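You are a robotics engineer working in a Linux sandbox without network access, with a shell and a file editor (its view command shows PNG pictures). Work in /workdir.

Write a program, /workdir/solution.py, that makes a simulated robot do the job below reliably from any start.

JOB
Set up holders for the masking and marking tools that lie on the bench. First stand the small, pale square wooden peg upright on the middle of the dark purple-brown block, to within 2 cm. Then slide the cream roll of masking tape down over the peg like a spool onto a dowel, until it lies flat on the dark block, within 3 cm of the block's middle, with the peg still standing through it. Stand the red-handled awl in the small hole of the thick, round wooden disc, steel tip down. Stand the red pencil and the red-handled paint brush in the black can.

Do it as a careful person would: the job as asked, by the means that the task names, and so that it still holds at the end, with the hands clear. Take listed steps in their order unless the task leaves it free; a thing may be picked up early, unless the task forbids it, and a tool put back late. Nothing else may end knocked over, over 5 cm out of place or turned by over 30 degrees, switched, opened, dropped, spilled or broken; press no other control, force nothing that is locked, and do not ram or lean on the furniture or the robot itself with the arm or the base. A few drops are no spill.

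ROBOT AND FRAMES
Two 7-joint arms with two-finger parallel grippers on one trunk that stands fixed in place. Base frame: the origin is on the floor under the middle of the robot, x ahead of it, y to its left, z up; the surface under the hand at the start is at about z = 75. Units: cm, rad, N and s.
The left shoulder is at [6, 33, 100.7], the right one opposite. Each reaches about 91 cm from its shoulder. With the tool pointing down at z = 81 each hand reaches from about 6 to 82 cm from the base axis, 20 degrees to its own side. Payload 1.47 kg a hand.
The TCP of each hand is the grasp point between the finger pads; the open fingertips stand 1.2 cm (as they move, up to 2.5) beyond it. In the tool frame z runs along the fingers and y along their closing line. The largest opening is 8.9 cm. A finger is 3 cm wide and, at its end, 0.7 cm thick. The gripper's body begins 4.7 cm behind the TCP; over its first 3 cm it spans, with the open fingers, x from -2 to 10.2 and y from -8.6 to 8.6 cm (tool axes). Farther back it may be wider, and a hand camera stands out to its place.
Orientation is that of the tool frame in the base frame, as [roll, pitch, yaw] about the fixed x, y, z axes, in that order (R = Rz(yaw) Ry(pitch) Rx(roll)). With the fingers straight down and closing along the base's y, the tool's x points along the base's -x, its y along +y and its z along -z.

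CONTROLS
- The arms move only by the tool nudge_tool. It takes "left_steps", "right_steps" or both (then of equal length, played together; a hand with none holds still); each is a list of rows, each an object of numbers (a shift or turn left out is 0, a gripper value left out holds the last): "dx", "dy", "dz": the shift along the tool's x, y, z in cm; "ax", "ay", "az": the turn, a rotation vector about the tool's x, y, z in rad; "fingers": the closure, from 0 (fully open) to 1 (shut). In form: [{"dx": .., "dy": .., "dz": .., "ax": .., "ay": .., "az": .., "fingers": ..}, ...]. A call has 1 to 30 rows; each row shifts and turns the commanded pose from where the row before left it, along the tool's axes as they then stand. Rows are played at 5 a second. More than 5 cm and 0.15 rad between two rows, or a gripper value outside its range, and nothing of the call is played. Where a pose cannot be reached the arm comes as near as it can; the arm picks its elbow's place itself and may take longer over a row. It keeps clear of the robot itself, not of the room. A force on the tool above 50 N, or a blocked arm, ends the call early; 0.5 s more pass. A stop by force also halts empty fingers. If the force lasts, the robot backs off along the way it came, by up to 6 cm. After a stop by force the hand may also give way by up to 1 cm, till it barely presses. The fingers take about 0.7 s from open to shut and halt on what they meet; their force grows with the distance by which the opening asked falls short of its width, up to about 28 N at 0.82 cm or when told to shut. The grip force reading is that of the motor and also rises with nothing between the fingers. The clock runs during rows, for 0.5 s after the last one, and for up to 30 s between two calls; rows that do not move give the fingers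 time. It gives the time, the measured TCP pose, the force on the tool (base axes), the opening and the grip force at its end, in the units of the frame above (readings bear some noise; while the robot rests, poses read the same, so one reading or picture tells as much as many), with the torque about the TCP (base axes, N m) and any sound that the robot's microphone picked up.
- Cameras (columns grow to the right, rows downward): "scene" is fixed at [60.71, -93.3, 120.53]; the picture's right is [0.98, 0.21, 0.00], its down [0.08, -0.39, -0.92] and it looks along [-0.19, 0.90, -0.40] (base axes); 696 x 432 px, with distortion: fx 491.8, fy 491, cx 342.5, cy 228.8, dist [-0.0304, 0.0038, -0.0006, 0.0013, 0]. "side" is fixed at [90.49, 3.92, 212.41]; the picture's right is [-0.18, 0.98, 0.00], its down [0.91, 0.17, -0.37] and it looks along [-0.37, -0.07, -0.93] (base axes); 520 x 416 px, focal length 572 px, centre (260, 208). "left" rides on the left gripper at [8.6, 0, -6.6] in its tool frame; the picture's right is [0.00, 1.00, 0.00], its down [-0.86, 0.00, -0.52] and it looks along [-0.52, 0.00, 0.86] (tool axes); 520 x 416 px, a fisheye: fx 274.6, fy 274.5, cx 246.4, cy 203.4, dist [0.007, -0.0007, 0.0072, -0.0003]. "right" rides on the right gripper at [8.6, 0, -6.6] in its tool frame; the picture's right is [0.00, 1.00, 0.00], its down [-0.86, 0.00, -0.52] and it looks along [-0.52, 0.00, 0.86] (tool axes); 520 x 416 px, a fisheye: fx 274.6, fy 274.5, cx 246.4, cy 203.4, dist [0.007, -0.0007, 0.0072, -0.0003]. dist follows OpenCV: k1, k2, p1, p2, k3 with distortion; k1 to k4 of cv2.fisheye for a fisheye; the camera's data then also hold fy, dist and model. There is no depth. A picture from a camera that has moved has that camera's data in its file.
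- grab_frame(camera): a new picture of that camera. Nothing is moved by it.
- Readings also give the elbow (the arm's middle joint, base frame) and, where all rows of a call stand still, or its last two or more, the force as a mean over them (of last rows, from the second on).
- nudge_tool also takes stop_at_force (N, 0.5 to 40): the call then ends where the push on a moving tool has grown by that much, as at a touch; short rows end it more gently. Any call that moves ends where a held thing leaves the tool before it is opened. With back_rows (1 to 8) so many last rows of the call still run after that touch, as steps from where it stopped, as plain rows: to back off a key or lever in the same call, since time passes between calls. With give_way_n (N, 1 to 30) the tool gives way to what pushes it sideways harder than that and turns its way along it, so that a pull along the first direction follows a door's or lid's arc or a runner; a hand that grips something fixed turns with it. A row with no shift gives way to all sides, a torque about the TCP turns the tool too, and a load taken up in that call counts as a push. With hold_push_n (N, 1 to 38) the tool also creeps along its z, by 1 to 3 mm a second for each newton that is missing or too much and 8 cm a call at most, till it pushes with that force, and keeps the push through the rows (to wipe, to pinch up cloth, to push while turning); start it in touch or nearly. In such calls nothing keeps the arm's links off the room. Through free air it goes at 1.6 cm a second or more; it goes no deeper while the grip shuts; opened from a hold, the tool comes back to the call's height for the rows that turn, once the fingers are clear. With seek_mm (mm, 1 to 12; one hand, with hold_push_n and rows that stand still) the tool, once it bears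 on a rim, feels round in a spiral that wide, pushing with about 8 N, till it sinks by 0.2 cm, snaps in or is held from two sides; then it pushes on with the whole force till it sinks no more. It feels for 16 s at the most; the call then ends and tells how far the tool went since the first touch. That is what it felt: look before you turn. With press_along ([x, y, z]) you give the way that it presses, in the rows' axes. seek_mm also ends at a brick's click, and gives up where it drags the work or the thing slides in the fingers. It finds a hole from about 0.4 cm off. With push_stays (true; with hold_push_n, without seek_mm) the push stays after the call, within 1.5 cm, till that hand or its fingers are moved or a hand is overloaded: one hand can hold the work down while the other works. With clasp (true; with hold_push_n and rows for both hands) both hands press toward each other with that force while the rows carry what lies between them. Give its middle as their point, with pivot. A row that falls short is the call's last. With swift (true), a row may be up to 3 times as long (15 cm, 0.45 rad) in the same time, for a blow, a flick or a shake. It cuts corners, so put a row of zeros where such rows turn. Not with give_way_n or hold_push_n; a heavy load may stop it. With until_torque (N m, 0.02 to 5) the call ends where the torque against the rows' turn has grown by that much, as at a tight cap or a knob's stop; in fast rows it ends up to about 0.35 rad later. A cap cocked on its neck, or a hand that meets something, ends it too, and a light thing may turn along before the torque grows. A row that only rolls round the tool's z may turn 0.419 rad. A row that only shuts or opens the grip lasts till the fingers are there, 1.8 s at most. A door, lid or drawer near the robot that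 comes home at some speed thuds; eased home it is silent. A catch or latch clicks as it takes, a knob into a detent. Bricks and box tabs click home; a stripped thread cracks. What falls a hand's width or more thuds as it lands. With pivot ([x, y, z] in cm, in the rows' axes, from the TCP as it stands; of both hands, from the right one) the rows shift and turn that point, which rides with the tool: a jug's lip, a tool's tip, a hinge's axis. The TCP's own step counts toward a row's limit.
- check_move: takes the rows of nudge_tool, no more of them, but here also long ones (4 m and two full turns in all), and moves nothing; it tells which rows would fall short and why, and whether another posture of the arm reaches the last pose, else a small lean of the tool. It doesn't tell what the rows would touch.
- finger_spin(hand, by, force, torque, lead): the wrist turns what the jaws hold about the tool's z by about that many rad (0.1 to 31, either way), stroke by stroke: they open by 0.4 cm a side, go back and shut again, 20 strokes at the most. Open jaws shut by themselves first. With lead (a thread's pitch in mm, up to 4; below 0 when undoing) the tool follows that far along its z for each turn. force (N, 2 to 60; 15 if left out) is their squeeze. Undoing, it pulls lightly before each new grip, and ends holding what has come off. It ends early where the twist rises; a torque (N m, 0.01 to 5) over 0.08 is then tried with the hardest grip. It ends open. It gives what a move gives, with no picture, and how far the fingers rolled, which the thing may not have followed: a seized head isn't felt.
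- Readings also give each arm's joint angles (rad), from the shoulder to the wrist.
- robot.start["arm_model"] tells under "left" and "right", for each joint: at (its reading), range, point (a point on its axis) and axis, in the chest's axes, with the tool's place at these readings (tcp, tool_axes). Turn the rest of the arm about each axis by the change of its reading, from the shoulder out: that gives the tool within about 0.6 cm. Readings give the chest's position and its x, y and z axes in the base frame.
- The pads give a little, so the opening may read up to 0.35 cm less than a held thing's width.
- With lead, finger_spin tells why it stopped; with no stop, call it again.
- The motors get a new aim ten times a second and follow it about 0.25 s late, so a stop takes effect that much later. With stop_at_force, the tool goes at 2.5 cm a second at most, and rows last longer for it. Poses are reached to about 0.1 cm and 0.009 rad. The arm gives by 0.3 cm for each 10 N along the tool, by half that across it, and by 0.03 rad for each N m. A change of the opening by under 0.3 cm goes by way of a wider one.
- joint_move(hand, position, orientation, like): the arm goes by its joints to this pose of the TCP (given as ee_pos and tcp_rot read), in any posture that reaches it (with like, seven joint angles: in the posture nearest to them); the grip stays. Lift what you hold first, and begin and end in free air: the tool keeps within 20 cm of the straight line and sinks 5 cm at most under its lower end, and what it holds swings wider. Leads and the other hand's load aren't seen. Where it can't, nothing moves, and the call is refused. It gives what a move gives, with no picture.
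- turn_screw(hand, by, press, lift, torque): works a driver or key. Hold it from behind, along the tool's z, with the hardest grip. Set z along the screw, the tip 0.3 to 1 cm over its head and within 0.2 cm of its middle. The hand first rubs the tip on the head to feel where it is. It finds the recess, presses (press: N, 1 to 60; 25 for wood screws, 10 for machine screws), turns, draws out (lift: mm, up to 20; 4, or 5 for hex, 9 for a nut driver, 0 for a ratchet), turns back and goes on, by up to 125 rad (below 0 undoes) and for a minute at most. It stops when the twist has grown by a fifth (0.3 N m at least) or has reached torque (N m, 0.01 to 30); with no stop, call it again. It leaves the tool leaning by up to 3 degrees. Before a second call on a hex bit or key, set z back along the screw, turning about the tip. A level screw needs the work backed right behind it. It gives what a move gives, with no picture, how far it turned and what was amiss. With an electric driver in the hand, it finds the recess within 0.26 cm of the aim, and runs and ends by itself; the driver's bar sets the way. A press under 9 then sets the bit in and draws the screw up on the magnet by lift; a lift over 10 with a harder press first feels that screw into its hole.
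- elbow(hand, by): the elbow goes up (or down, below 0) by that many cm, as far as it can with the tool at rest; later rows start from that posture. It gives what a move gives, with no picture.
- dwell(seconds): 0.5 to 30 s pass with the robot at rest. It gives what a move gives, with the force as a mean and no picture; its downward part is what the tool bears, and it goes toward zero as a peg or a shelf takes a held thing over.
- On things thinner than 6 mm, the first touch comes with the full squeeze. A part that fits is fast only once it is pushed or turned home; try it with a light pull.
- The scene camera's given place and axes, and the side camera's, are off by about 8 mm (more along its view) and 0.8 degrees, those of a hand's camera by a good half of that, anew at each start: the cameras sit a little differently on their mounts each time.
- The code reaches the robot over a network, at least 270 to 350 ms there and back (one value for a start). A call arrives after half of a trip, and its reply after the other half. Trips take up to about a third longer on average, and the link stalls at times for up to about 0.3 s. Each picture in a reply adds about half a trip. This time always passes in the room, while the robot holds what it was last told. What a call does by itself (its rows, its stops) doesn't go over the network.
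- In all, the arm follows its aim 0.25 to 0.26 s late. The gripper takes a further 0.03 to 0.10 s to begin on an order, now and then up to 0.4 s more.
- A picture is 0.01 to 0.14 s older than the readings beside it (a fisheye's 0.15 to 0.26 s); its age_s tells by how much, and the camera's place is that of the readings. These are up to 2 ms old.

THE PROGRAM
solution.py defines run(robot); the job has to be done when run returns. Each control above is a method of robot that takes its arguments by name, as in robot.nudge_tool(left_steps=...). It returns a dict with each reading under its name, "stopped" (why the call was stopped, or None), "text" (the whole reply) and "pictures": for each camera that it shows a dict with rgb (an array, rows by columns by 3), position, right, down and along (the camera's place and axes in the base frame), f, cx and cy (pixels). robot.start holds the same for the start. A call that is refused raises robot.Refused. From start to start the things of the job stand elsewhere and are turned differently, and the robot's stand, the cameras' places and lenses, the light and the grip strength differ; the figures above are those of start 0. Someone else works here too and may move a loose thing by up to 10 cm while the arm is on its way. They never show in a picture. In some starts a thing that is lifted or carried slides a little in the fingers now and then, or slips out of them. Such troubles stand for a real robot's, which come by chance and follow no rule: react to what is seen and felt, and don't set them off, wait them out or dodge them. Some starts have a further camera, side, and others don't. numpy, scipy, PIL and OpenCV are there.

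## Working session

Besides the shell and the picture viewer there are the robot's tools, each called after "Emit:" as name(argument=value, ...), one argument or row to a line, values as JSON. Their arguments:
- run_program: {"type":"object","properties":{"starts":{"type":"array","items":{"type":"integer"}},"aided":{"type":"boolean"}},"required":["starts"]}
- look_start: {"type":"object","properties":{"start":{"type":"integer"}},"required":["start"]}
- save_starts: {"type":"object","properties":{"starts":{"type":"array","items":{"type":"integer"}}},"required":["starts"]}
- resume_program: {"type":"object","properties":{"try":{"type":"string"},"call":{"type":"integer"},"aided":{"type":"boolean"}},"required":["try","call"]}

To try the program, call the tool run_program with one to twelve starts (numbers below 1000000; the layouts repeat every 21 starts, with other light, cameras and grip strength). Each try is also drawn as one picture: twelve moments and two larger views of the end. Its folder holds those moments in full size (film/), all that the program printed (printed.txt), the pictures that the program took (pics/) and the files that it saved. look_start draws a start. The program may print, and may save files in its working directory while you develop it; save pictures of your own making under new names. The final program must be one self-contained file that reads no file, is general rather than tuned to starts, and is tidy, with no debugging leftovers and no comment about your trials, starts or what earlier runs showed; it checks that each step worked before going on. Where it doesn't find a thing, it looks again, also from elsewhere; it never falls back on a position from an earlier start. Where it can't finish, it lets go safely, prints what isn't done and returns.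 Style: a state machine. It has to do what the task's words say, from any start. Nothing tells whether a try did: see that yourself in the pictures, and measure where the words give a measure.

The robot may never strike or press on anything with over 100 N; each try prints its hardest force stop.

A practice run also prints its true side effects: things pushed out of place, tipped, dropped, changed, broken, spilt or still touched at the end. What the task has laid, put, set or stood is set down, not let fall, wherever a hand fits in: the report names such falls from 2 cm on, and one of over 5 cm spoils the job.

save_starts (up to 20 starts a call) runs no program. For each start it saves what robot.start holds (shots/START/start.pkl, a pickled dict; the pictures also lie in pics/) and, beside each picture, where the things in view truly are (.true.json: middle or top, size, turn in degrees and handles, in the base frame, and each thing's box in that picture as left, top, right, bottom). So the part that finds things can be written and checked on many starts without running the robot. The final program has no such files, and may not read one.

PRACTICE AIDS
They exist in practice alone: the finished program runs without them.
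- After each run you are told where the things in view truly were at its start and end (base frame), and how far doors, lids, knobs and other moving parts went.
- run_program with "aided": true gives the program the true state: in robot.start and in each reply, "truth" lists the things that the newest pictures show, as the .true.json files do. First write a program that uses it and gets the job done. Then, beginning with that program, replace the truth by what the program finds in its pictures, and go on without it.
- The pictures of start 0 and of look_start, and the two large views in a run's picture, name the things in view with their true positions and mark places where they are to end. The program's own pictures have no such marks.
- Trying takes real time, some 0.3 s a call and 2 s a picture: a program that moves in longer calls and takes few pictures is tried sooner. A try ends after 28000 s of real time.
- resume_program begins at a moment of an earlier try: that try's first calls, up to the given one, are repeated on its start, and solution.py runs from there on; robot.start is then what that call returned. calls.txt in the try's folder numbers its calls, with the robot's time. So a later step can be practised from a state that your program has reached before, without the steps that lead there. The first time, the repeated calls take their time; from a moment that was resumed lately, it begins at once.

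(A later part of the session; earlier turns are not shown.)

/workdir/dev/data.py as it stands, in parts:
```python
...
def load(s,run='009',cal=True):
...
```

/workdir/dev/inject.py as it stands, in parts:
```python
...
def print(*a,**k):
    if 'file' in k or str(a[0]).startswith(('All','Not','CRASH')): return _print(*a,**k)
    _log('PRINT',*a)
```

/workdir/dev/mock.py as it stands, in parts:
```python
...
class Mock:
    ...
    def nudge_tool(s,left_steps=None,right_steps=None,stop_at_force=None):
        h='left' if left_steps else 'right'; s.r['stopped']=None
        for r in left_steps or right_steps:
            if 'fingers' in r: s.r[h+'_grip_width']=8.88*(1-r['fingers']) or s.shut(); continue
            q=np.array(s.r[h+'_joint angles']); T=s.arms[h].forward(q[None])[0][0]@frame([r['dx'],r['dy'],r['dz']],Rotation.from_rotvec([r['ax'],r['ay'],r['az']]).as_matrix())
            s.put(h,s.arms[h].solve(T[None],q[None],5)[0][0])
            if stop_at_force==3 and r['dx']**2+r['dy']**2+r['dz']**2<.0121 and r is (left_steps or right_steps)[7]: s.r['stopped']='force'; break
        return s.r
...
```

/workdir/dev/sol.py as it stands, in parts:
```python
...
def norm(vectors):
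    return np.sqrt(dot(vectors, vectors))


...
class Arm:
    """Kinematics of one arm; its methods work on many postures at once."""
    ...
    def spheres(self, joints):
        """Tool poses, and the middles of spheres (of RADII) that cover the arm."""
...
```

Emit:
run_program(
  starts=[512,513,514,515,516,517,518,519,520,7321,48211,903417],
  aided=false,
)

```text
start 512: the program ran to its end; ended at 684 s after 287 calls; force stops 0; side effects: none; picture: runs/018_start512/film.png
truly, at the start (base frame, cm): upright wood block middle [49.3, -1.1, 78.9], turned -148.0 degrees; dark wood block middle [50.9, 10.5, 77.2], turned -39.0 degrees; masking tape middle [42.4, 26.6, 76.2], turned 57.0 degrees; red-handled awl middle [52.5, -7.0, 75.4], turned -90.0 degrees; bored round plinth middle [47.6, -32.9, 77.3], turned -22.0 degrees; pencil middle [58.7, -32.1, 75.4], turned 77.0 degrees; black can middle [63.8, -16.5, 81.0], turned -11.0 degrees; paint brush middle [51.3, -45.5, 75.7], turned -7.0 degrees
truly, at the end (base frame, cm): upright wood block middle [50.9, 10.5, 83.4], turned -135.0 degrees; dark wood block middle [50.9, 10.5, 77.2], turned -39.0 degrees; masking tape middle [51.5, 11.4, 80.7], turned 90.0 degrees; red-handled awl middle [46.8, -32.6, 84.0], turned 44.0 degrees; bored round plinth middle [47.6, -32.9, 77.3], turned -22.0 degrees; pencil middle [66.1, -16.2, 82.8], turned 117.0 degrees; black can middle [63.8, -16.5, 81.0], turned -10.0 degrees; paint brush middle [64.9, -16.2, 83.0], turned -177.0 degrees
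truly, parts that move: kitchen scale tare button slides from 0 (shut) to 2 (open) mm: -0 at the start, -0 to -0 on the way, -0 at the end
stand the peg on the block: done
slide the tape over the peg: done
APPROACH: the awl is not where it was
GRASP: the right hand was stopped: stopped in row 1 (right hand): the held thing left the tool; the commanded pose is now the measured one
stand the awl in the disc: done
stand the pencil in the can: done
GRASP: the right hand was stopped: stopped in row 8 (right hand): the held thing left the tool; the commanded pose is now the measured one
stand the pencil in the can: done
stand the brush in the can: done
slide the tape over the peg: done
stand the awl in the disc: done
All done.

start 513: the program ran to its end; ended at 486 s after 218 calls; force stops 0; side effects: none; picture: runs/018_start513/film.png
truly, at the start (base frame, cm): upright wood block middle [50.3, 24.2, 78.9], turned -120.0 degrees; dark wood block middle [53.0, 11.5, 77.2], turned 176.0 degrees; masking tape middle [31.5, 26.6, 76.2], turned -30.0 degrees; red-handled awl middle [47.5, -7.0, 75.4], turned -90.0 degrees; bored round plinth middle [34.2, -38.4, 77.3], turned -26.0 degrees; pencil middle [59.0, -39.9, 75.4], turned 69.0 degrees; black can middle [61.8, -17.7, 81.0], turned -180.0 degrees; paint brush middle [51.3, -36.0, 75.7], turned -83.0 degrees; wax tin lid middle [60.0, 33.0, 78.8], turned -90.0 degrees
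truly, at the end (base frame, cm): upright wood block middle [53.2, 11.5, 83.4], turned -134.0 degrees; dark wood block middle [53.0, 11.5, 77.2], turned 176.0 degrees; masking tape middle [52.7, 10.7, 80.7], turned -41.0 degrees; red-handled awl middle [34.1, -38.9, 84.1], turned -131.0 degrees; bored round plinth middle [34.2, -38.4, 77.3], turned -26.0 degrees; pencil middle [62.3, -18.3, 82.5], turned 126.0 degrees; black can middle [61.8, -17.7, 81.0], turned -180.0 degrees; paint brush middle [60.9, -20.1, 84.2], turned 70.0 degrees; wax cake middle [59.0, 46.0, 75.9], turned -90.0 degrees
truly, parts that move: kitchen scale tare button slides from 0 (shut) to 2 (open) mm: -0 at the start, -0 to -0 on the way, -0 at the end
stand the peg on the block: done
slide the tape over the peg: done
stand the awl in the disc: done
stand the pencil in the can: done
stand the brush in the can: done
slide the tape over the peg: done
stand the awl in the disc: done
All done.

start 514: the program ran to its end; ended at 540 s after 227 calls; force stops 0; side effects: none; picture: runs/018_start514/film.png
truly, at the start (base frame, cm): upright wood block middle [59.1, -2.5, 78.9], turned 102.0 degrees; dark wood block middle [38.4, 20.2, 77.2], turned -156.0 degrees; masking tape middle [43.3, 44.4, 76.2], turned 104.0 degrees; red-handled awl middle [47.5, -2.0, 75.4], turned -90.0 degrees; bored round plinth middle [30.1, -30.5, 77.3], turned 3.0 degrees; pencil middle [58.8, -30.3, 75.4], turned 12.0 degrees; black can middle [52.9, -14.8, 81.0], turned 111.0 degrees; paint brush middle [44.5, -49.5, 75.7], turned -30.0 degrees
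truly, at the end (base frame, cm): upright wood block middle [38.4, 20.2, 83.4], turned 134.0 degrees; dark wood block middle [38.4, 20.2, 77.2], turned -156.0 degrees; masking tape middle [39.1, 19.9, 80.7], turned 32.0 degrees; red-handled awl middle [30.1, -31.2, 84.0], turned -13.0 degrees; bored round plinth middle [30.1, -30.5, 77.3], turned 3.0 degrees; pencil middle [55.2, -15.5, 82.8], turned 91.0 degrees; black can middle [52.9, -14.8, 81.0], turned 111.0 degrees; paint brush middle [54.0, -14.6, 83.0], turned -175.0 degrees; wax cake middle [59.0, 51.0, 75.9], turned -90.0 degrees; wax tin lid middle [60.0, 38.0, 78.8], turned -90.0 degrees
truly, parts that move: kitchen scale tare button slides from 0 (shut) to 2 (open) mm: -0 at the start, -0 to -0 on the way, -0 at the end
stand the peg on the block: done
slide the tape over the peg: done
stand the awl in the disc: done
GRASP: the right hand was stopped: stopped in row 8 (right hand): the held thing left the tool; the commanded pose is now the measured one
stand the pencil in the can: done
stand the brush in the can: done
slide the tape over the peg: done
stand the awl in the disc: done
All done.

start 515: the program ran to its end; ended at 466 s after 211 calls; force stops 0; side effects: none; picture: runs/018_start515/film.png
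truly, at the start (base frame, cm): upright wood block middle [53.1, 2.9, 78.9], turned 127.0 degrees; dark wood block middle [30.0, 5.6, 77.2], turned 94.0 degrees; masking tape middle [43.7, 23.4, 76.2], turned 166.0 degrees; red-handled awl middle [47.5, -7.0, 75.4], turned -90.0 degrees; bored round plinth middle [41.7, -19.8, 77.3], turned 86.0 degrees; pencil middle [60.1, -34.0, 75.4], turned -173.0 degrees; black can middle [62.2, -21.3, 81.0], turned -102.0 degrees; paint brush middle [50.4, -49.1, 75.7], turned -39.0 degrees; wax cake middle [59.0, 46.0, 75.9], turned -90.0 degrees; wax tin lid middle [60.0, 33.0, 78.8], turned -90.0 degrees
truly, at the end (base frame, cm): upright wood block middle [30.0, 5.7, 83.4], turned 149.0 degrees; dark wood block middle [30.0, 5.6, 77.2], turned 94.0 degrees; masking tape middle [30.8, 5.5, 80.7], turned 120.0 degrees; red-handled awl middle [41.6, -19.4, 84.1], turned -31.0 degrees; bored round plinth middle [41.8, -19.8, 77.3], turned 86.0 degrees; pencil middle [62.0, -20.6, 82.5], turned -83.0 degrees; black can middle [62.2, -21.3, 81.0], turned -102.0 degrees; paint brush middle [64.6, -18.9, 84.2], turned -128.0 degrees; wax cake middle [59.0, 46.0, 75.9], turned -90.0 degrees
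truly, parts that move: kitchen scale tare button slides from 0 (shut) to 2 (open) mm: -0 at the start, -0 to -0 on the way, -0 at the end
stand the peg on the block: done
slide the tape over the peg: done
stand the awl in the disc: done
stand the pencil in the can: done
stand the brush in the can: done
slide the tape over the peg: done
stand the awl in the disc: done
All done.

start 516: the program ran to its end; ended at 552 s after 239 calls; force stops 0; side effects: none; picture: runs/018_start516/film.png
truly, at the start (base frame, cm): upright wood block middle [61.8, 19.9, 78.9], turned -147.0 degrees; dark wood block middle [51.4, 8.9, 77.2], turned 160.0 degrees; masking tape middle [41.3, 30.4, 76.2], turned 61.0 degrees; red-handled awl middle [42.5, -2.0, 75.4], turned -90.0 degrees; bored round plinth middle [29.4, -33.8, 77.3], turned 45.0 degrees; pencil middle [53.5, -29.2, 75.4], turned -8.0 degrees; black can middle [56.3, -16.2, 81.0], turned -98.0 degrees; paint brush middle [47.2, -41.6, 75.7], turned 48.0 degrees; sandpaper sheet middle [69.0, -13.0, 75.0]
truly, at the end (base frame, cm): upright wood block middle [51.3, 8.9, 83.4], turned -165.0 degrees; dark wood block middle [51.4, 8.9, 77.2], turned 160.0 degrees; masking tape middle [52.2, 8.9, 80.7], turned 119.0 degrees; red-handled awl middle [29.6, -34.1, 84.1], turned -90.0 degrees; bored round plinth middle [29.4, -33.8, 77.3], turned 45.0 degrees; pencil middle [57.8, -14.4, 82.8], turned -60.0 degrees; black can middle [56.3, -16.2, 81.0], turned -98.0 degrees; paint brush middle [57.3, -15.6, 83.0], turned -141.0 degrees; wax cake middle [54.0, 51.0, 75.9], turned -90.0 degrees; wax tin lid middle [55.0, 38.0, 78.8], turned -90.0 degrees; wax tin middle [55.0, 38.0, 77.0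], turned -90.0 degrees; kitchen scale tare button middle [57.4, -66.5, 76.9], slid to -0.0 (shut 0.0, open 0.2)
truly, parts that move: kitchen scale tare button slides from 0 (shut) to 2 (open) mm: -0 at the start, -0 to -0 on the way, -0 at the end
stand the peg on the block: done
slide the tape over the peg: done
stand the awl in the disc: done
APPROACH: the pencil is not where it was
stand the pencil in the can: done
stand the brush in the can: done
slide the tape over the peg: done
stand the awl in the disc: done
All done.

start 517: the program ran to its end; ended at 483 s after 220 calls; force stops 0; side effects: none; picture: runs/018_start517/film.png
truly, at the start (base frame, cm): upright wood block middle [38.4, 10.6, 78.9], turned 111.0 degrees; dark wood block middle [25.9, 5.9, 77.2], turned 20.0 degrees; masking tape middle [38.2, 31.7, 76.2], turned -54.0 degrees; red-handled awl middle [42.5, -2.0, 75.4], turned -90.0 degrees; bored round plinth middle [27.2, -20.6, 77.3], turned -167.0 degrees; pencil middle [71.4, -7.8, 75.4], turned 179.0 degrees; black can middle [46.1, -15.3, 81.0], turned -78.0 degrees; paint brush middle [46.1, -39.0, 75.7], turned 6.0 degrees
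truly, at the end (base frame, cm): upright wood block middle [25.9, 6.0, 83.4], turned 92.0 degrees; dark wood block middle [25.9, 5.9, 77.2], turned 20.0 degrees; masking tape middle [26.0, 5.1, 80.7], turned -20.0 degrees; red-handled awl middle [27.4, -21.0, 84.1], turned -32.0 degrees; bored round plinth middle [27.2, -20.6, 77.3], turned -167.0 degrees; pencil middle [44.0, -14.8, 83.2], turned 153.0 degrees; black can middle [46.0, -15.2, 81.0], turned -77.0 degrees; paint brush middle [45.8, -12.0, 84.1], turned -95.0 degrees; wax cake middle [54.0, 51.0, 75.9], turned -90.0 degrees; wax tin lid middle [55.0, 38.0, 78.8], turned -90.0 degrees; wax tin middle [55.0, 38.0, 77.0], turned -90.0 degrees; kitchen scale tare button middle [57.4, -66.5, 76.9], slid to -0.0 (shut 0.0, open 0.2)
truly, parts that move: kitchen scale tare button slides from 0 (shut) to 2 (open) mm: -0 at the start, -0 to -0 on the way, -0 at the end
stand the peg on the block: done
slide the tape over the peg: done
stand the awl in the disc: done
stand the pencil in the can: done
stand the brush in the can: done
slide the tape over the peg: done
stand the awl in the disc: done
All done.

start 518: the program ran to its end; ended at 479 s after 213 calls; force stops 0; side effects: none; picture: runs/018_start518/film.png
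truly, at the start (base frame, cm): upright wood block middle [71.5, 30.3, 78.9], turned -89.0 degrees; dark wood block middle [36.4, 5.3, 77.2], turned 40.0 degrees; masking tape middle [60.7, 13.6, 76.2], turned 69.0 degrees; red-handled awl middle [52.5, -2.0, 75.4], turned -90.0 degrees; bored round plinth middle [38.0, -19.9, 77.3], turned 4.0 degrees; pencil middle [63.5, -34.6, 75.4], turned 36.0 degrees; black can middle [60.9, -10.7, 81.0], turned 3.0 degrees; paint brush middle [53.1, -50.9, 75.7], turned 14.0 degrees
truly, at the end (base frame, cm): upright wood block middle [36.5, 5.3, 83.4], turned -135.0 degrees; dark wood block middle [36.4, 5.3, 77.2], turned 40.0 degrees; masking tape middle [37.1, 4.8, 80.7], turned 12.0 degrees; red-handled awl middle [38.5, -19.9, 84.1], turned -117.0 degrees; bored round plinth middle [38.0, -19.9, 77.3], turned 4.0 degrees; pencil middle [60.9, -11.4, 82.5], turned 103.0 degrees; black can middle [60.9, -10.7, 81.0], turned 3.0 degrees; paint brush middle [64.3, -11.3, 84.2], turned 170.0 degrees
truly, parts that move: kitchen scale tare button slides from 0 (shut) to 2 (open) mm: -0 at the start, -0 to -0 on the way, -0 at the end
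stand the peg on the block: done
slide the tape over the peg: done
stand the awl in the disc: done
stand the pencil in the can: done
stand the brush in the can: done
slide the tape over the peg: done
stand the awl in the disc: done
All done.

start 519: the program ran to its end; ended at 572 s after 245 calls; force stops 0; side effects: none; picture: runs/018_start519/film.png
truly, at the start (base frame, cm): upright wood block middle [51.9, 32.8, 78.9], turned -171.0 degrees; dark wood block middle [31.9, 7.6, 77.2], turned 28.0 degrees; masking tape middle [35.9, 30.8, 76.2], turned 112.0 degrees; red-handled awl middle [47.5, 3.0, 75.4], turned -90.0 degrees; bored round plinth middle [32.1, -10.3, 77.3], turned -86.0 degrees; pencil middle [73.0, -20.1, 75.4], turned -23.0 degrees; black can middle [51.4, -5.5, 81.0], turned 102.0 degrees; paint brush middle [46.9, -24.3, 75.7], turned -36.0 degrees; wax tin lid middle [60.0, 43.0, 78.8], turned -90.0 degrees; wax tin middle [60.0, 43.0, 77.0], turned -90.0 degrees
truly, at the end (base frame, cm): upright wood block middle [32.0, 7.6, 83.4], turned 150.0 degrees; dark wood block middle [31.9, 7.6, 77.2], turned 28.0 degrees; masking tape middle [32.9, 7.3, 80.7], turned 85.0 degrees; red-handled awl middle [32.5, -11.0, 84.0], turned -171.0 degrees; bored round plinth middle [32.2, -10.3, 77.3], turned -86.0 degrees; pencil middle [51.6, -4.7, 82.5], turned -78.0 degrees; black can middle [51.4, -5.5, 81.0], turned 102.0 degrees; paint brush middle [49.9, -5.8, 84.2], turned -130.0 degrees; wax tin lid middle [60.0, 43.0, 78.8], turned -90.0 degrees; wax cake middle [59.0, 56.0, 75.9], turned -90.0 degrees; wax tin middle [60.0, 43.0, 77.0], turned -90.0 degrees
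truly, parts that move: kitchen scale tare button slides from 0 (shut) to 2 (open) mm: -0 at the start, -0 to -0 on the way, -0 at the end
stand the peg on the block: done
slide the tape over the peg: done
stand the awl in the disc: done
stand the pencil in the can: done
GRASP: the left hand was stopped: stopped in row 8 (left hand): the held thing left the tool; the commanded pose is now the measured one
stand the pencil in the can: done
stand the brush in the can: done
slide the tape over the peg: done
stand the awl in the disc: done
All done.

start 520: the program ran to its end; ended at 493 s after 220 calls; force stops 0; side effects: none; picture: runs/018_start520/film.png
truly, at the start (base frame, cm): upright wood block middle [60.5, 29.6, 78.9], turned -14.0 degrees; dark wood block middle [36.7, 7.7, 77.2], turned -119.0 degrees; masking tape middle [46.0, 26.1, 76.2], turned -164.0 degrees; red-handled awl middle [52.5, -2.0, 75.4], turned -90.0 degrees; bored round plinth middle [41.1, -31.3, 77.3], turned -29.0 degrees; pencil middle [69.1, -26.0, 75.4], turned 94.0 degrees; black can middle [58.3, -18.4, 81.0], turned 2.0 degrees; paint brush middle [56.9, -35.3, 75.7], turned 46.0 degrees; wax cake middle [64.0, 51.0, 75.9], turned -90.0 degrees
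truly, at the end (base frame, cm): upright wood block middle [36.7, 7.7, 83.4], turned -45.0 degrees; dark wood block middle [36.7, 7.7, 77.2], turned -119.0 degrees; masking tape middle [37.4, 7.2, 80.7], turned 139.0 degrees; red-handled awl middle [41.5, -31.8, 84.0], turned -6.0 degrees; bored round plinth middle [41.1, -31.3, 77.3], turned -29.0 degrees; pencil middle [60.6, -19.0, 82.8], turned 97.0 degrees; black can middle [58.3, -18.4, 81.0], turned 2.0 degrees; paint brush middle [59.5, -18.4, 83.0], turned 173.0 degrees
truly, parts that move: kitchen scale tare button slides from 0 (shut) to 2 (open) mm: -0 at the start, -0 to -0 on the way, -0 at the end
stand the peg on the block: done
slide the tape over the peg: done
stand the awl in the disc: done
stand the pencil in the can: done
stand the brush in the can: done
slide the tape over the peg: done
stand the awl in the disc: done
All done.

start 7321: the program ran to its end; ended at 487 s after 223 calls; force stops 0; side effects: none; picture: runs/018_start7321/film.png
truly, at the start (base frame, cm): upright wood block middle [38.4, 10.6, 78.9], turned 111.0 degrees; dark wood block middle [25.9, 5.9, 77.2], turned 20.0 degrees; masking tape middle [38.2, 31.7, 76.2], turned -54.0 degrees; red-handled awl middle [42.5, -2.0, 75.4], turned -90.0 degrees; bored round plinth middle [27.2, -20.6, 77.3], turned -167.0 degrees; pencil middle [71.4, -7.8, 75.4], turned 179.0 degrees; black can middle [46.1, -15.3, 81.0], turned -78.0 degrees; paint brush middle [46.1, -39.0, 75.7], turned 6.0 degrees; wax tin lid middle [55.0, 38.0, 78.8], turned -90.0 degrees; wax tin middle [55.0, 38.0, 77.0], turned -90.0 degrees
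truly, at the end (base frame, cm): upright wood block middle [26.0, 5.9, 83.4], turned 90.0 degrees; dark wood block middle [25.9, 5.9, 77.2], turned 20.0 degrees; masking tape middle [26.1, 6.6, 80.7], turned 18.0 degrees; red-handled awl middle [26.9, -20.0, 84.0], turned -118.0 degrees; bored round plinth middle [27.2, -20.6, 77.3], turned -167.0 degrees; pencil middle [44.2, -14.6, 83.1], turned 148.0 degrees; black can middle [46.1, -15.3, 81.0], turned -78.0 degrees; paint brush middle [47.0, -12.3, 84.0], turned -106.0 degrees; wax cake middle [54.0, 51.0, 75.9], turned -90.0 degrees; wax tin lid middle [55.0, 38.0, 78.8], turned -90.0 degrees; wax tin middle [55.0, 38.0, 77.0], turned -90.0 degrees; kitchen scale tare button middle [57.4, -66.5, 76.9], slid to -0.0 (shut 0.0, open 0.2)
truly, parts that move: kitchen scale tare button slides from 0 (shut) to 2 (open) mm: -0 at the start, -0 to -0 on the way, -0 at the end
stand the peg on the block: done
slide the tape over the peg: done
stand the awl in the disc: done
stand the pencil in the can: done
ALIGN: the can is not where it was
stand the brush in the can: done
slide the tape over the peg: done
stand the awl in the disc: done
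All done.

start 48211: the program ran to its end; ended at 486 s after 213 calls; force stops 0; side effects: none; picture: runs/018_start48211/film.png
truly, at the start (base frame, cm): upright wood block middle [60.5, 29.6, 78.9], turned -14.0 degrees; dark wood block middle [36.7, 7.7, 77.2], turned -119.0 degrees; masking tape middle [46.0, 26.1, 76.2], turned -164.0 degrees; red-handled awl middle [52.5, -2.0, 75.4], turned -90.0 degrees; bored round plinth middle [41.1, -31.3, 77.3], turned -29.0 degrees; pencil middle [69.1, -26.0, 75.4], turned 94.0 degrees; black can middle [58.3, -18.4, 81.0], turned 2.0 degrees; paint brush middle [56.9, -35.3, 75.7], turned 46.0 degrees
truly, at the end (base frame, cm): upright wood block middle [36.6, 7.6, 83.4], turned -45.0 degrees; dark wood block middle [36.7, 7.7, 77.2], turned -119.0 degrees; masking tape middle [37.2, 7.2, 80.7], turned 153.0 degrees; red-handled awl middle [41.6, -30.8, 84.0], turned -28.0 degrees; bored round plinth middle [41.1, -31.3, 77.3], turned -29.0 degrees; pencil middle [58.3, -19.2, 82.4], turned 105.0 degrees; black can middle [58.3, -18.4, 81.0], turned 2.0 degrees; paint brush middle [60.7, -18.6, 84.2], turned -23.0 degrees
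truly, parts that move: kitchen scale tare button slides from 0 (shut) to 2 (open) mm: -0 at the start, -0 to -0 on the way, -0 at the end
stand the peg on the block: done
slide the tape over the peg: done
stand the awl in the disc: done
stand the pencil in the can: done
stand the brush in the can: done
slide the tape over the peg: done
stand the awl in the disc: done
All done.

start 903417: the program ran to its end; ended at 625 s after 275 calls; force stops 0; side effects: none; picture: runs/018_start903417/film.png
truly, at the start (base frame, cm): upright wood block middle [49.8, 4.3, 78.9], turned 120.0 degrees; dark wood block middle [26.7, 0.0, 77.2], turned -86.0 degrees; masking tape middle [51.7, 20.6, 76.2], turned -88.0 degrees; red-handled awl middle [42.5, -2.0, 75.4], turned -90.0 degrees; bored round plinth middle [30.8, -14.6, 77.3], turned 103.0 degrees; pencil middle [47.8, -45.4, 75.4], turned -78.0 degrees; black can middle [43.1, -27.8, 81.0], turned -10.0 degrees; paint brush middle [25.7, -37.5, 75.7], turned -86.0 degrees; pale torso blank middle [71.4, 5.9, 78.2], turned 96.0 degrees; steel parts dish middle [69.0, -38.0, 77.1], turned -90.0 degrees; kitchen scale tare button middle [57.4, -66.5, 76.9], slid to -0.0 (shut 0.0, open 0.2)
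truly, at the end (base frame, cm): upright wood block middle [26.5, 0.2, 83.4], turned 137.0 degrees; dark wood block middle [26.7, 0.0, 77.2], turned -86.0 degrees; masking tape middle [27.1, -0.4, 80.7], turned -117.0 degrees; red-handled awl middle [30.5, -15.0, 84.1], turned -72.0 degrees; bored round plinth middle [30.7, -14.5, 77.3], turned 103.0 degrees; pencil middle [43.3, -27.0, 82.5], turned -74.0 degrees; black can middle [43.1, -27.8, 81.0], turned -10.0 degrees; paint brush middle [40.5, -27.6, 84.2], turned 158.0 degrees; wax tin lid middle [55.0, 38.0, 78.8], turned -90.0 degrees; wax tin middle [55.0, 38.0, 77.0], turned -90.0 degrees; kitchen scale tare button middle [57.4, -66.5, 76.9], slid to -0.0 (shut 0.0, open 0.2)
truly, parts that move: kitchen scale tare button slides from 0 (shut) to 2 (open) mm: -0 at the start, -0 to -0 on the way, -0 at the end
stand the peg on the block: done
slide the tape over the peg: done
stand the awl in the disc: done
stand the pencil in the can: done
LOWER: the left hand fell short
CARRY: with this grip there is no way to stand the brush in the can
stand the pencil in the can: done
stand the brush in the can: done
slide the tape over the peg: done
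stand the awl in the disc: done
All done.
```

```bash
cd /workdir; head -c 600 runs/018_start903417/calls.txt; echo; sed -n 175,250p runs/018_start903417/calls.txt | cut -c1-200; ls runs/018_start903417/pics | tail -60 | tr '\n' ' '
```

```text
1 1.9 s joint_move
2 4.0 s nudge_tool
3 5.4 s joint_move
4 5.8 s grab_frame
5 7.9 s joint_move
6 8.3 s grab_frame
7 10.8 s joint_move
8 11.2 s grab_frame
9 14.2 s joint_move
10 14.6 s grab_frame
11 17.9 s joint_move
12 18.2 s grab_frame
13 20.3 s joint_move
14 20.7 s grab_frame
15 23.9 s joint_move
16 24.3 s grab_frame
17 26.5 s joint_move
18 26.9 s grab_frame
19 29.1 s joint_move
20 30.8 s nudge_tool
21 33.2 s joint_move
22 35.5 s joint_move
23 37.8 s joint_move
24 40.1 s joint_move
25 42.3 s joint_move
26 42.7 s grab_frame
27 44.6 s joint_move
28 45.0 s grab_frame
29 47.8 s joint_move
30 48.
175 403.8 s grab_frame
176 410.6 s nudge_tool
177 411.1 s grab_frame
178 413.7 s nudge_tool
179 416.5 s nudge_tool
180 417.8 s nudge_tool
181 419.5 s nudge_tool
182 422.0 s nudge_tool
183 424.8 s joint_move
184 426.8 s joint_move
185 429.8 s grab_frame
186 430.4 s grab_frame
187 434.4 s nudge_tool
188 434.8 s grab_frame
189 435.4 s grab_frame
190 437.9 s nudge_tool
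191 438.3 s grab_frame
192 438.9 s grab_frame
193 441.7 s nudge_tool
194 442.1 s grab_frame
195 442.7 s grab_frame
196 445.4 s nudge_tool
197 445.8 s grab_frame
198 446.4 s grab_frame
199 449.1 s nudge_tool
200 449.6 s grab_frame
201 450.1 s grab_frame
202 452.5 s nudge_tool
203 453.8 s nudge_tool
204 455.4 s nudge_tool
205 461.5 s joint_move
206 464.3 s joint_move
207 465.9 s joint_move
208 470.0 s joint_move
209 472.4 s joint_move
210 472.8 s grab_frame
211 473.4 s grab_frame
212 477.8 s nudge_tool
213 478.1 s grab_frame
214 478.7 s grab_frame
215 481.5 s nudge_tool
216 484.5 s nudge_tool
217 485.9 s nudge_tool
218 488.2 s nudge_tool
219 489.7 s nudge_tool
220 491.7 s joint_move
221 494.2 s joint_move
222 497.0 s joint_move
223 499.1 s joint_move
224 499.5 s grab_frame
225 503.1 s joint_move
226 503.5 s grab_frame
227 508.0 s joint_move
228 508.4 s grab_frame
229 512.0 s joint_move
230 512.5 s grab_frame
231 525.4 s nudge_tool
232 527.9 s joint_move
233 530.1 s joint_move
234 530.5 s grab_frame
235 536.3 s nudge_tool
236 536.8 s grab_frame
237 539.6 s nudge_tool
238 542.2 s nudge_tool
239 543.3 s nudge_tool
240 544.8 s nudge_tool
241 546.5 s nudge_tool
242 549.1 s nudge_tool
243 553.2 s joint_move
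244 555.1 s joint_move
245 558.0 s joint_move
246 560.0 s joint_move
247 560.5 s grab_frame
248 561.1 s grab_frame
249 565.6 s nudge_tool
250 566.0 s grab_frame
223_left.json 223_left.png 224_right.json 224_right.png 226_left.json 226_left.png 227_right.json 227_right.png 229_left.json 229_left.png 230_right.json 230_right.png 232_left.json 232_left.png 233_right.json 233_right.png 235_left.json 235_left.png 237_right.json 237_right.png 247_left.json 247_left.png 248_right.json 248_right.png 251_left.json 251_left.png 252_right.json 252_right.png 262_right.json 262_right.png 264_right.json 264_right.png 267_right.json 267_right.png 269_right.json 269_right.png 273_right.json 273_right.png 276_right.json 276_right.png 288_left.json 288_left.png 289_right.json 289_right.png 291_left.json 291_left.png 292_right.json 292_right.png 303_right.json 303_right.png 306_right.json 306_right.png 308_right.json 308_right.png 310_right.json 310_right.png 312_right.json 312_right.png 315_right.json 315_right.png 
```

View /workdir/runs/018_start903417/film.png

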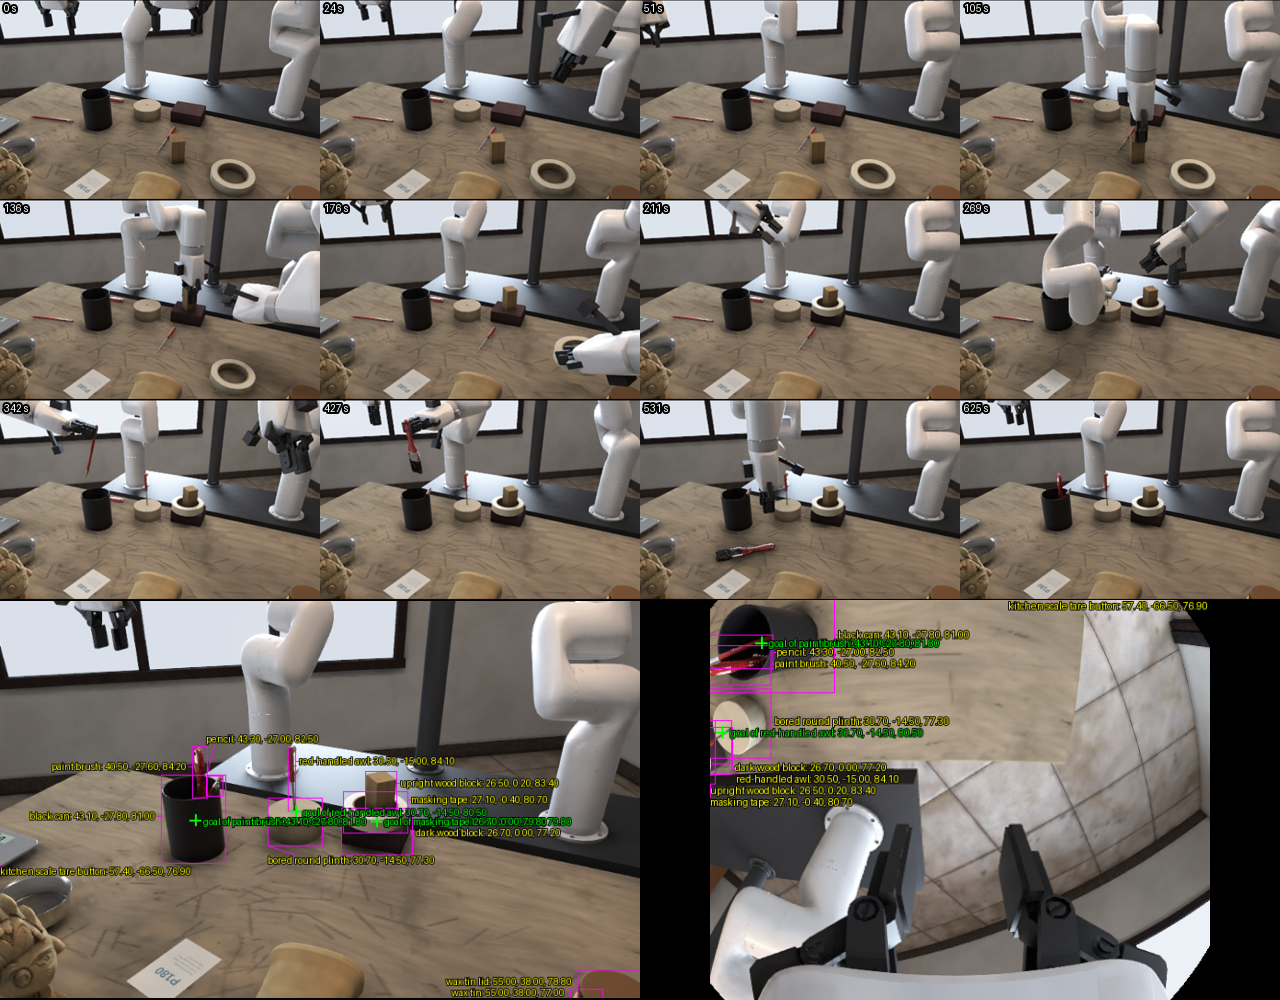

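```bash
cd /workdir; cp solution.py dev/solution_017.py; cat dev/sol.py > solution.py; cat >> solution.py <<'Q'


def run(robot):
    np.set_printoptions(precision=2, suppress=True)
    r = robot.dwell(seconds=0.5)
    for k in ("left_ee_pos", "left_tcp_rot", "left_joint angles", "left_elbow", "right_ee_pos", "right_tcp_rot", "right_joint angles", "right_elbow"):
        print(k, r[k])
    R = Rotation.from_euler("xyz", r["left_tcp_rot"]).as_matrix()
    d = -R[2] * 1.0
    row = dict(zip(("dx", "dy", "dz"), d.tolist()))
    print(robot.check_move(left_steps=[row] * 13)["text"][:900])
    row = dict(zip(("dx", "dy", "dz"), (0.3 * d).tolist()))
    r = robot.nudge_tool(left_steps=[row] * 30, stop_at_force=3)
    print(r["text"][:900])
    print(r["stopped"])
Q
```

```text
(no output)
```

Emit:
resume_program(
  try="018_start903417",
  call=201,
  aided=false,
)

```text
start 903417: the program ran to its end; ended at 435 s after 3 calls; force stops 0; side effects: oil brush is still touched; picture: runs/019_start903417/film.png
truly, at the start (base frame, cm): upright wood block middle [49.8, 4.3, 78.9], turned 120.0 degrees; dark wood block middle [26.7, 0.0, 77.2], turned -86.0 degrees; masking tape middle [51.7, 20.6, 76.2], turned -88.0 degrees; red-handled awl middle [42.5, -2.0, 75.4], turned -90.0 degrees; bored round plinth middle [30.8, -14.6, 77.3], turned 103.0 degrees; pencil middle [47.8, -45.4, 75.4], turned -78.0 degrees; black can middle [43.1, -27.8, 81.0], turned -10.0 degrees; paint brush middle [25.7, -37.5, 75.7], turned -86.0 degrees; pale torso blank middle [71.4, 5.9, 78.2], turned 96.0 degrees; steel parts dish middle [69.0, -38.0, 77.1], turned -90.0 degrees; kitchen scale tare button middle [57.4, -66.5, 76.9], slid to -0.0 (shut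 0.0, open 0.2)
truly, at the end (base frame, cm): upright wood block middle [26.5, 0.2, 83.4], turned 136.0 degrees; dark wood block middle [26.7, 0.0, 77.2], turned -86.0 degrees; masking tape middle [27.1, -0.4, 80.7], turned -117.0 degrees; red-handled awl middle [30.3, -15.1, 84.0], turned -72.0 degrees; bored round plinth middle [30.7, -14.5, 77.3], turned 103.0 degrees; pencil middle [43.1, -27.0, 82.5], turned -70.0 degrees; black can middle [43.1, -27.8, 81.0], turned -10.0 degrees; paint brush middle [41.7, -28.1, 97.1], turned 171.0 degrees; steel parts dish middle [69.0, -38.0, 77.1], turned -90.0 degrees; sandpaper sheet middle [69.0, -13.0, 75.0]; kitchen scale tare button middle [57.4, -66.5, 76.9], slid to -0.0 (shut 0.0, open 0.2)
truly, parts that move: kitchen scale tare button slides from 0 (shut) to 2 (open) mm: -0 at the start, -0 to -0 on the way, -0 at the end
left_ee_pos [40.86, -27.85, 103.9]
left_tcp_rot [3.025, 1.414, 2.805]
left_joint angles [1.239, 0.487, 0.093, 1.669, -1.735, 1.121, -1.016]
left_elbow [11.34, 15.34, 124.01]
right_ee_pos [30.05, -52.97, 107.92]
right_tcp_rot [-3.141, 0.0, -0.525]
right_joint angles [-0.494, -0.569, -0.143, 2.231, -0.079, 1.477, -0.082]
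right_elbow [-4.33, -28.17, 128.26]
left hand would fall short: row 1, 2, 3, 4, 5, 6, 7, 8, 9, 10, 11, 12, 13 (row 1: the arm would meet the other arm; short by 1.0 cm and 0.0 rad; no clear posture reaches the last pose from here; it does with the tool turned by [-0.035, 0.017, -0.262] rad about the base axes)
time: 434.3
left_ee_pos: [40.86, -27.85, 103.9]
left_tcp_rot: [3.025, 1.414, 2.805]
left_wrist_force: [0.0, -0.3, 0.0]
left_moment: [0.01, -0.01, 0.01]
left_grip_width: 2.46
left_gripper_force: 27.7
left_joint angles: [1.239, 0.487, 0.093, 1.669, -1.735, 1.121, -1.016]
left_elbow: [11.34, 15.34, 124.01]
left hand out of reach, approached as far as the arm can: row 1 (row 1: the arm would meet the other arm; short by 0.3 cm and 0.0 rad)
right_ee_pos: [30.05, -52.97, 107.92]
right_tcp_rot: [-3.141, 0.0, -0.525]
right_wrist_force: [-0.4, -0.3, 0.3]
right_moment: [0.0, 0.01, -0.02]
right_grip_width: 2.41
right_gripper_force: 0.0
right_joint angles: [-0.494, -0.569, -0.143, 2.231, -0.079, 1.477, -0.082]
right_elbow: [-4.33, -28.17, 128.26]
left joints allow a turn about the tool's z of: [1.92, -4.014]
chest position: [-0.01, 0.0, 100.7]
chest axes: [[1.0, 0.0, 0.0], [0.0, 1.0, 0.0], [0.0, 0.0
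None
```

```bash
cd /workdir; cp dev/solution_017.py solution.py; cd dev; cat > t_gap.py <<'Q'
import pickle,sys
from sol import *
np.set_printoptions(precision=1,suppress=True,linewidth=160)
start=pickle.load(open('../shots/18/start.pkl','rb'))
L,R=Arm('left',start),Arm('right',start)
ql=np.array([1.239,0.487,0.093,1.669,-1.735,1.121,-1.016]);qr=np.array([-0.494,-0.569,-0.143,2.231,-0.079,1.477,-0.082])
T,a=L.spheres(ql[None]);T2,b=R.spheres(qr[None])
print(T[0,:3,3],T2[0,:3,3])
g=cdist(a[0],b[0])-Arm.RADII[:,None]-Arm.RADII
for i,j in np.dstack(np.unravel_index(np.argsort(g.ravel())[:8],g.shape))[0]: print(i,j,round(g[i,j],1),a[0,i],b[0,j])
print('mast',(norm(a[0,:,:2])-7-Arm.RADII))
Q
python3 t_gap.py; sed -n 60,100p mock.py; ls /tmp/w_*.pkl
```

```text
[ 40.9 -27.8 103.9] [ 30.  -53.  107.9]
12 2 4.5 [ 16.8 -22.5 107.7] [  6.  -33.  100.7]
12 3 5.3 [ 16.8 -22.5 107.7] [  2.6 -31.4 109.8]
13 2 7.2 [ 21.6 -23.5 107. ] [  6.  -33.  100.7]
13 3 9.2 [ 21.6 -23.5 107. ] [  2.6 -31.4 109.8]
14 2 9.3 [ 26.4 -24.6 106.2] [  6.  -33.  100.7]
11 3 9.4 [ 19.1 -18.7 115.1] [  2.6 -31.4 109.8]
12 4 10.7 [ 16.8 -22.5 107.7] [ -1.  -29.8 119.1]
11 4 11.1 [ 19.1 -18.7 115.1] [ -1.  -29.8 119.1]
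mast [19.5 19.5 19.  14.3  9.4  4.3  4.2  2.6  3.7  7.4 11.6 14.5 16.5 20.4 23.1 28.1 38.  30. ]
        return super().release()
class V0:
    def __init__(s,T): s.eye=(T@CAMERA)[:3,3]
_ac=Planner.aim_camera
def ac(s,side,focus,wish,*a):
    t=time.time(); r=_ac(s,side,focus,wish,*a)
    if s.body.load:
        e=(s.body.tool(side)@CAMERA)[:3,3]-focus; print(f'obs {r} d{norm(e):.0f} el{np.degrees(np.arcsin(unit(e)[2])):.0f} across {abs(unit(e*(1,1,0))@s.body.tool(other_side(side))[:3,1]):.2f} t{time.time()-t:.0f}',end=' ')
    elif not r: print('AIM FAILED')
    return r
Planner.aim_camera=ac; StandAwl.sharpen=lambda *a:None
def one(arg):
    seed,name=arg; out=io.StringIO()
    with contextlib.redirect_stdout(out):
        poses,mp,st=world(name); m=Mock(st); j=J(m); j.poses,j.map,j.seed=poses,mp,seed; m.shut=lambda: j.plan.hold.width
        j.body.look=lambda side,*a: V0(j.body.tool(side)); j.bench.follow=j.bench.follow_held=j.bench.search_anyhow=lambda *a: True; j.bench.glance_over=lambda *a: None
        t=time.time(); print('####',name,seed)
        try: j.run()
        except Exception: import traceback; print(traceback.format_exc())
        print(f' time {time.time()-t:.0f} travel {m.travel:.0f} moves {m.moves} joint room {m.minroom:.2f}')
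    return '\n'.join(l for l in out.getvalue().split('\n') if not l.endswith(': done'))
if __name__=='__main__':
    from multiprocessing import Pool
    with Pool(int(os.environ.get('P',3))) as p:
        for o in p.imap(one,[(int(s),n) for s in sys.argv[1].split(',') for n in sys.argv[2:]]): print(o,end='',flush=True)
/tmp/w_210.pkl
/tmp/w_211.pkl
/tmp/w_212.pkl
/tmp/w_213.pkl
/tmp/w_214.pkl
/tmp/w_215.pkl
/tmp/w_217.pkl
/tmp/w_218.pkl
/tmp/w_219.pkl
/tmp/w_220.pkl
/tmp/w_222.pkl
/tmp/w_223.pkl
/tmp/w_225.pkl
/tmp/w_226.pkl
/tmp/w_227.pkl
/tmp/w_228.pkl
/tmp/w_229.pkl
/tmp/w_230.pkl
```

```bash
cd /workdir/dev; cat debug.py | head -90; cat rec.py | head -50; ls ../runs | tr '\n' ' '; grep -l "other arm" ../runs/*/log.txt | wc -l; grep -h -o "the arm would meet[a-z ]*\|would [a-z ]*" ../runs/*/log.txt | sort | uniq -c
```

```text
# ================================================================ DEBUG LAYER (development only)
import pickle as _pickle, time as _time, os as _os, traceback as _tb, warnings as _w
_w.simplefilter('ignore')
_NAMES={'upright wood block':'peg','dark wood block':'block','masking tape':'tape','red-handled awl':'awl','bored round plinth':'disc','pencil':'pencil','black can':'can','paint brush':'brush'}
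class _D: f=None; truth={}; calls=0; job=None; n=0; t=0
def _log(*a):
    if _D.f: print(f'[{_D.calls} {_D.t:.0f}s]',*a,file=_D.f,flush=True)
def _r(v,n=2): return (np.round(np.asarray(v,float),n)+0).tolist()
def _err(thing,pose=None):
    pose=thing.pose if pose is None else pose
    if pose is None: return 'None'
    s=f'at {_r(pose[:3,3])} x{_r(pose[:3,0])}'
    if not isinstance(thing.shape,Rod): s+=f' z{_r(pose[:3,2])}'
    t=_D.truth.get(thing.name)
    if t: s+=f" | true{_D.calls-t['call']:+d} err {_r(pose[:3,3]-t['centre'])} yaw {t['yaw']} tilt {t['tilt']}"
    return s
class _Tap:
    def __init__(s,robot):
        s.robot,s.start,s.Refused=robot,robot.start,robot.Refused; s.last=robot.start
        s.out=open('rec.pkl','wb'); _pickle.dump(('start',{k:v for k,v in robot.start.items() if k!='pictures'}),s.out)
    def __getattr__(s,name):
        def call(**k):
            _D.calls+=1
            try: r=getattr(s.robot,name)(**k)
            except s.Refused as e:
                _log('REFUSED',name,str(e)[:300],_r(k.get('like',0),1),_r(k.get('position',0),0)); raise
            _D.t=r.get('time',_D.t)
            for t in r.get('truth') or []:
                if t['name'] in _NAMES: _D.truth[_NAMES[t['name']]]=dict(t,call=_D.calls)
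            if name=='grab_frame':
                _D.pic=r['pictures'][k['camera']]
            else:
                s.last=r
                h=k.get('hand') or ('left' if 'left_steps' in k else 'right'); rows=k.get(h+'_steps',[])
                extra=''
                if name=='joint_move' and 'like' in k: extra=f"dq {np.abs(np.array(r[h+'_joint angles'])-k['like']).max():.2f} q{_r(r[h+'_joint angles'],1)}"
                _log('  ',name[:5],h,len(rows),{a:b for a,b in k.items() if a not in('hand','left_steps','right_steps','position','orientation','like')} or '','p',_r(r[h+'_ee_pos']),'F',_r(r[h+'_wrist_force'],1),'w',r[h+'_grip_width'],extra,
                     ('STOP '+r['stopped']) if r['stopped'] else '', ('SEEK '+r['text'][:420].replace('\n',' | ')) if 'seek_mm' in k else '', ('SOUND '+str([l for l in r['text'].split('\n') if 'sound' in l.lower() or 'heard' in l.lower()])) if ('sound' in r['text'].lower() or 'heard' in r['text'].lower()) else '')
            _pickle.dump(('call',_D.calls,name,k,r),s.out); s.out.flush()
            return r
        return call
def _overlay(v,things,focus,size=260):
    im=np.clip(np.exp(v.logs)-10,0,255).astype(np.uint8)[...,::-1].copy(); zoom=2
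    im=cv2.resize(im,None,fx=zoom,fy=zoom,interpolation=cv2.INTER_CUBIC)
    for t in things:
        m=Matcher(t.shape,[v],[placed(o.pose,p) for o in things if o is not t for p in o.shape.pieces])
        _,px,_,seen=m.outline(t.pose,*m.sights[0])
        for p,s in zip(px,seen):
            cv2.circle(im,tuple(int(round(a*16)) for a in (p+.5)*zoom-.5),14,(0,255,0) if s else (255,0,0),-1,cv2.LINE_AA,4)
    c=np.clip((v.project(focus)+.5)*zoom,size,np.array(im.shape[1::-1])-size)
    return cv2.getRectSubPix(im,(2*size,2*size),tuple(float(a) for a in c))
def _snap(tag,views,thing,before=None):
    b=_D.job.bench; _D.n+=1; _os.makedirs('ov',exist_ok=True)
    load=_D.job.body.load
    _pickle.dump(('snap',_D.n,tag,[v.call for v in views],thing.name,before,{t.name:t.pose for t in b.things},dict(_D.job.body.mountings),load and (load.side,load.thing.name,load.grip),dict(_D.truth)),_D.tap.out)
    pose=thing.pose if thing.pose is not None else before
    if pose is not None and len(views)<=4:
        cv2.imwrite(f'ov/{_D.n:03d}_{_D.calls}_{tag}_{thing.name}.jpg',np.hstack([_overlay(v,b.others(),pose[:3,3]) for v in views]))
    return _D.n
def _wrap(cls,name,maker): setattr(cls,name,maker(getattr(cls,name)))
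def _look(f):
    def g(s,*a):
        v=f(s,*a); v.call=_D.calls; return v
    return g
_wrap(Body,'look',_look)
def _refine(f):
    def g(s,*a,**k):
        r=f(s,*a,**k); _D.scores=getattr(_D,'scores',[])+[round(float(r[1]),2)]; return r
    return g
_wrap(Matcher,'refine',_refine)
def _traced(tag,get):
    def maker(f):
        def g(s,*a,**k):
            thing,views=get(s,*a); before=thing.pose; outer=getattr(_D,'scores',[]); _D.scores=[]
            r=f(s,*a,**k); sc=_D.scores; _D.scores=outer+sc
            n=_snap(tag,views,thing,before)
            moved='' if before is None or thing.pose is None else f'moved {_r(thing.pose[:3,3]-before[:3,3])} {np.degrees(angle_between(before,thing.pose)):.1f}deg'
            _log(f' #{n}',tag,thing.name,r if tag!='locate' else round(float(r),2),sc if len(sc)<5 else (sc[0],sorted(sc)[-3:]),moved,_err(thing)); return r
        return g
    return maker
_wrap(Bench,'follow',_traced('follow',lambda s,t,v,*a:(t,v)))
_wrap(Bench,'search',_traced('search',lambda s,t,v,*a:(t,v)))
_wrap(Bench,'follow_held',_traced('grip',lambda s,t,v,*a:(t,v)))
_wrap(Job,'fit_in_place',_traced('locate',lambda s,st,v,*a:(st.thing,v)))
_tbh=tip_beside_hole
def tip_beside_hole(v,h):
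    r=_tbh(v,h); _log('  tip',v.side,r and (_r(r[0]),round(r[1],2))); return r
def _aim(f):
    def g(s,side,focus,*a,**k):
        r=f(s,side,focus,*a,**k); e=(s.body.tool(side)@CAMERA)[:3,3]-focus
"""replay helper: R=Rec('010_start107'); R.view(call), R.snaps[n], R.bench(n)"""
import pickle,sys,glob,warnings; sys.path.insert(0,'/workdir/dev'); warnings.simplefilter('ignore')
from sol import *
import sol
class Rec:
    def __init__(s,name):
        s.dir=glob.glob('/workdir/runs/'+name)[0]; f=open(s.dir+'/rec.pkl','rb'); s.calls={}; s.snaps={}; s.maps=[]; s.reading={}
        while True:
            try: e=pickle.load(f)
            except EOFError: break
            if e[0]=='start': s.start=last=e[1]
            elif e[0]=='call':
                s.calls[e[1]]=e[2:]
                if e[2]!='grab_frame': last=e[4]
                s.reading[e[1]]=last
            elif e[0]=='snap': s.snaps[e[1]]=dict(zip(('tag','calls','name','before','poses','mountings','load','truth'),e[2:]))
            else: s.maps.append(e[1:])
        s.mountings=list(s.snaps.values())[-1]['mountings'] if s.snaps else None
    def body(s,call):
        class Rb:
            start=s.start
            def grab_frame(_,camera): return s.calls[call][2]
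        b=Body(Rb()); b.reading=s.reading[call]
        if s.mountings: b.mountings=s.mountings
        return b
    def view(s,call,things=[]):
        v=s.body(call).look(s.calls[call][1]['camera'],things); v.call=call; return v
    def views(s,n): return [s.view(c,s.bench(n).pieces()) for c in s.snaps[n]['calls']]
    def bench(s,n,m=-1):
        b=Bench()
        for t in b.things: t.pose=s.snaps[n]['poses'][t.name]
        if s.maps: b.clutter=s.maps[m][0].astype(float); b.flat=s.maps[m][1]
        return b
    def job(s,n,call,m=-1):
        class Rb: start=s.start
        j=Job(Rb()); b=s.bench(n,m); j.body.reading=s.reading[call]; j.body.mountings=s.mountings
        for t in j.bench.things: t.pose=b[t.name].pose
        j.bench.clutter,j.bench.flat=b.clutter,b.flat
        l=s.snaps[n]['load']
        if l: j.body.load=Load(l[0],j.bench[l[1]],l[2])
        return j
def showmap(R,n,m,f):
    c=R.maps[m][0].astype(float); h=(c<0).sum(-1)
    im=cv2.applyColorMap(np.clip(h*18,0,255).astype(np.uint8),cv2.COLORMAP_JET); im[R.maps[m][1]&(h==0)]=(90,60,60)
    im=cv2.resize(im,None,fx=6,fy=6,interpolation=cv2.INTER_NEAREST)
    for t in R.bench(n).others():
        for p in t.cloud: cv2.circle(im,(int((p[1]-AREA[1][0]+.5)*6),int((p[0]-AREA[0][0]+.5)*6)),1,(255,255,255),-1)
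    return im[::-1,::-1]
003_start0 004_start0 005_start1 006_start0 006_start10 006_start13 006_start14 006_start15 006_start16 006_start18 006_start2 006_start20 006_start4 006_start5 006_start8 007_start7 008_start0 009_start100 009_start101 009_start103 009_start104 009_start105 009_start107 009_start109 009_start110 009_start114 009_start119 009_start120 009_start121 010_start105 010_start107 011_start210 011_start211 011_start212 011_start213 011_start214 011_start215 011_start216 011_start217 011_start218 011_start219 011_start220 011_start221 012_start210 012_start216 012_start221 012_start222 012_start223 012_start224 012_start225 012_start226 012_start227 012_start228 012_start229 012_start230 013_start300 013_start301 013_start302 013_start303 013_start304 013_start305 013_start306 013_start307 013_start308 013_start309 013_start310 013_start311 014_start312 014_start313 014_start314 014_start315 014_start316 014_start317 014_start318 014_start319 014_start320 014_start321 015_start322 015_start323 015_start324 015_start325 015_start326 015_start327 015_start328 015_start329 015_start330 015_start331 016_start400 016_start401 016_start402 016_start403 016_start404 016_start405 016_start406 016_start407 016_start408 016_start409 016_start410 016_start411 017_start500 017_start501 017_start502 017_start503 017_start504 017_start505 017_start506 017_start507 017_start508 017_start509 017_start510 017_start511 018_start48211 018_start512 018_start513 018_start514 018_start515 018_start516 018_start517 018_start518 018_start519 018_start520 018_start7321 018_start903417 019_start903417 0
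```

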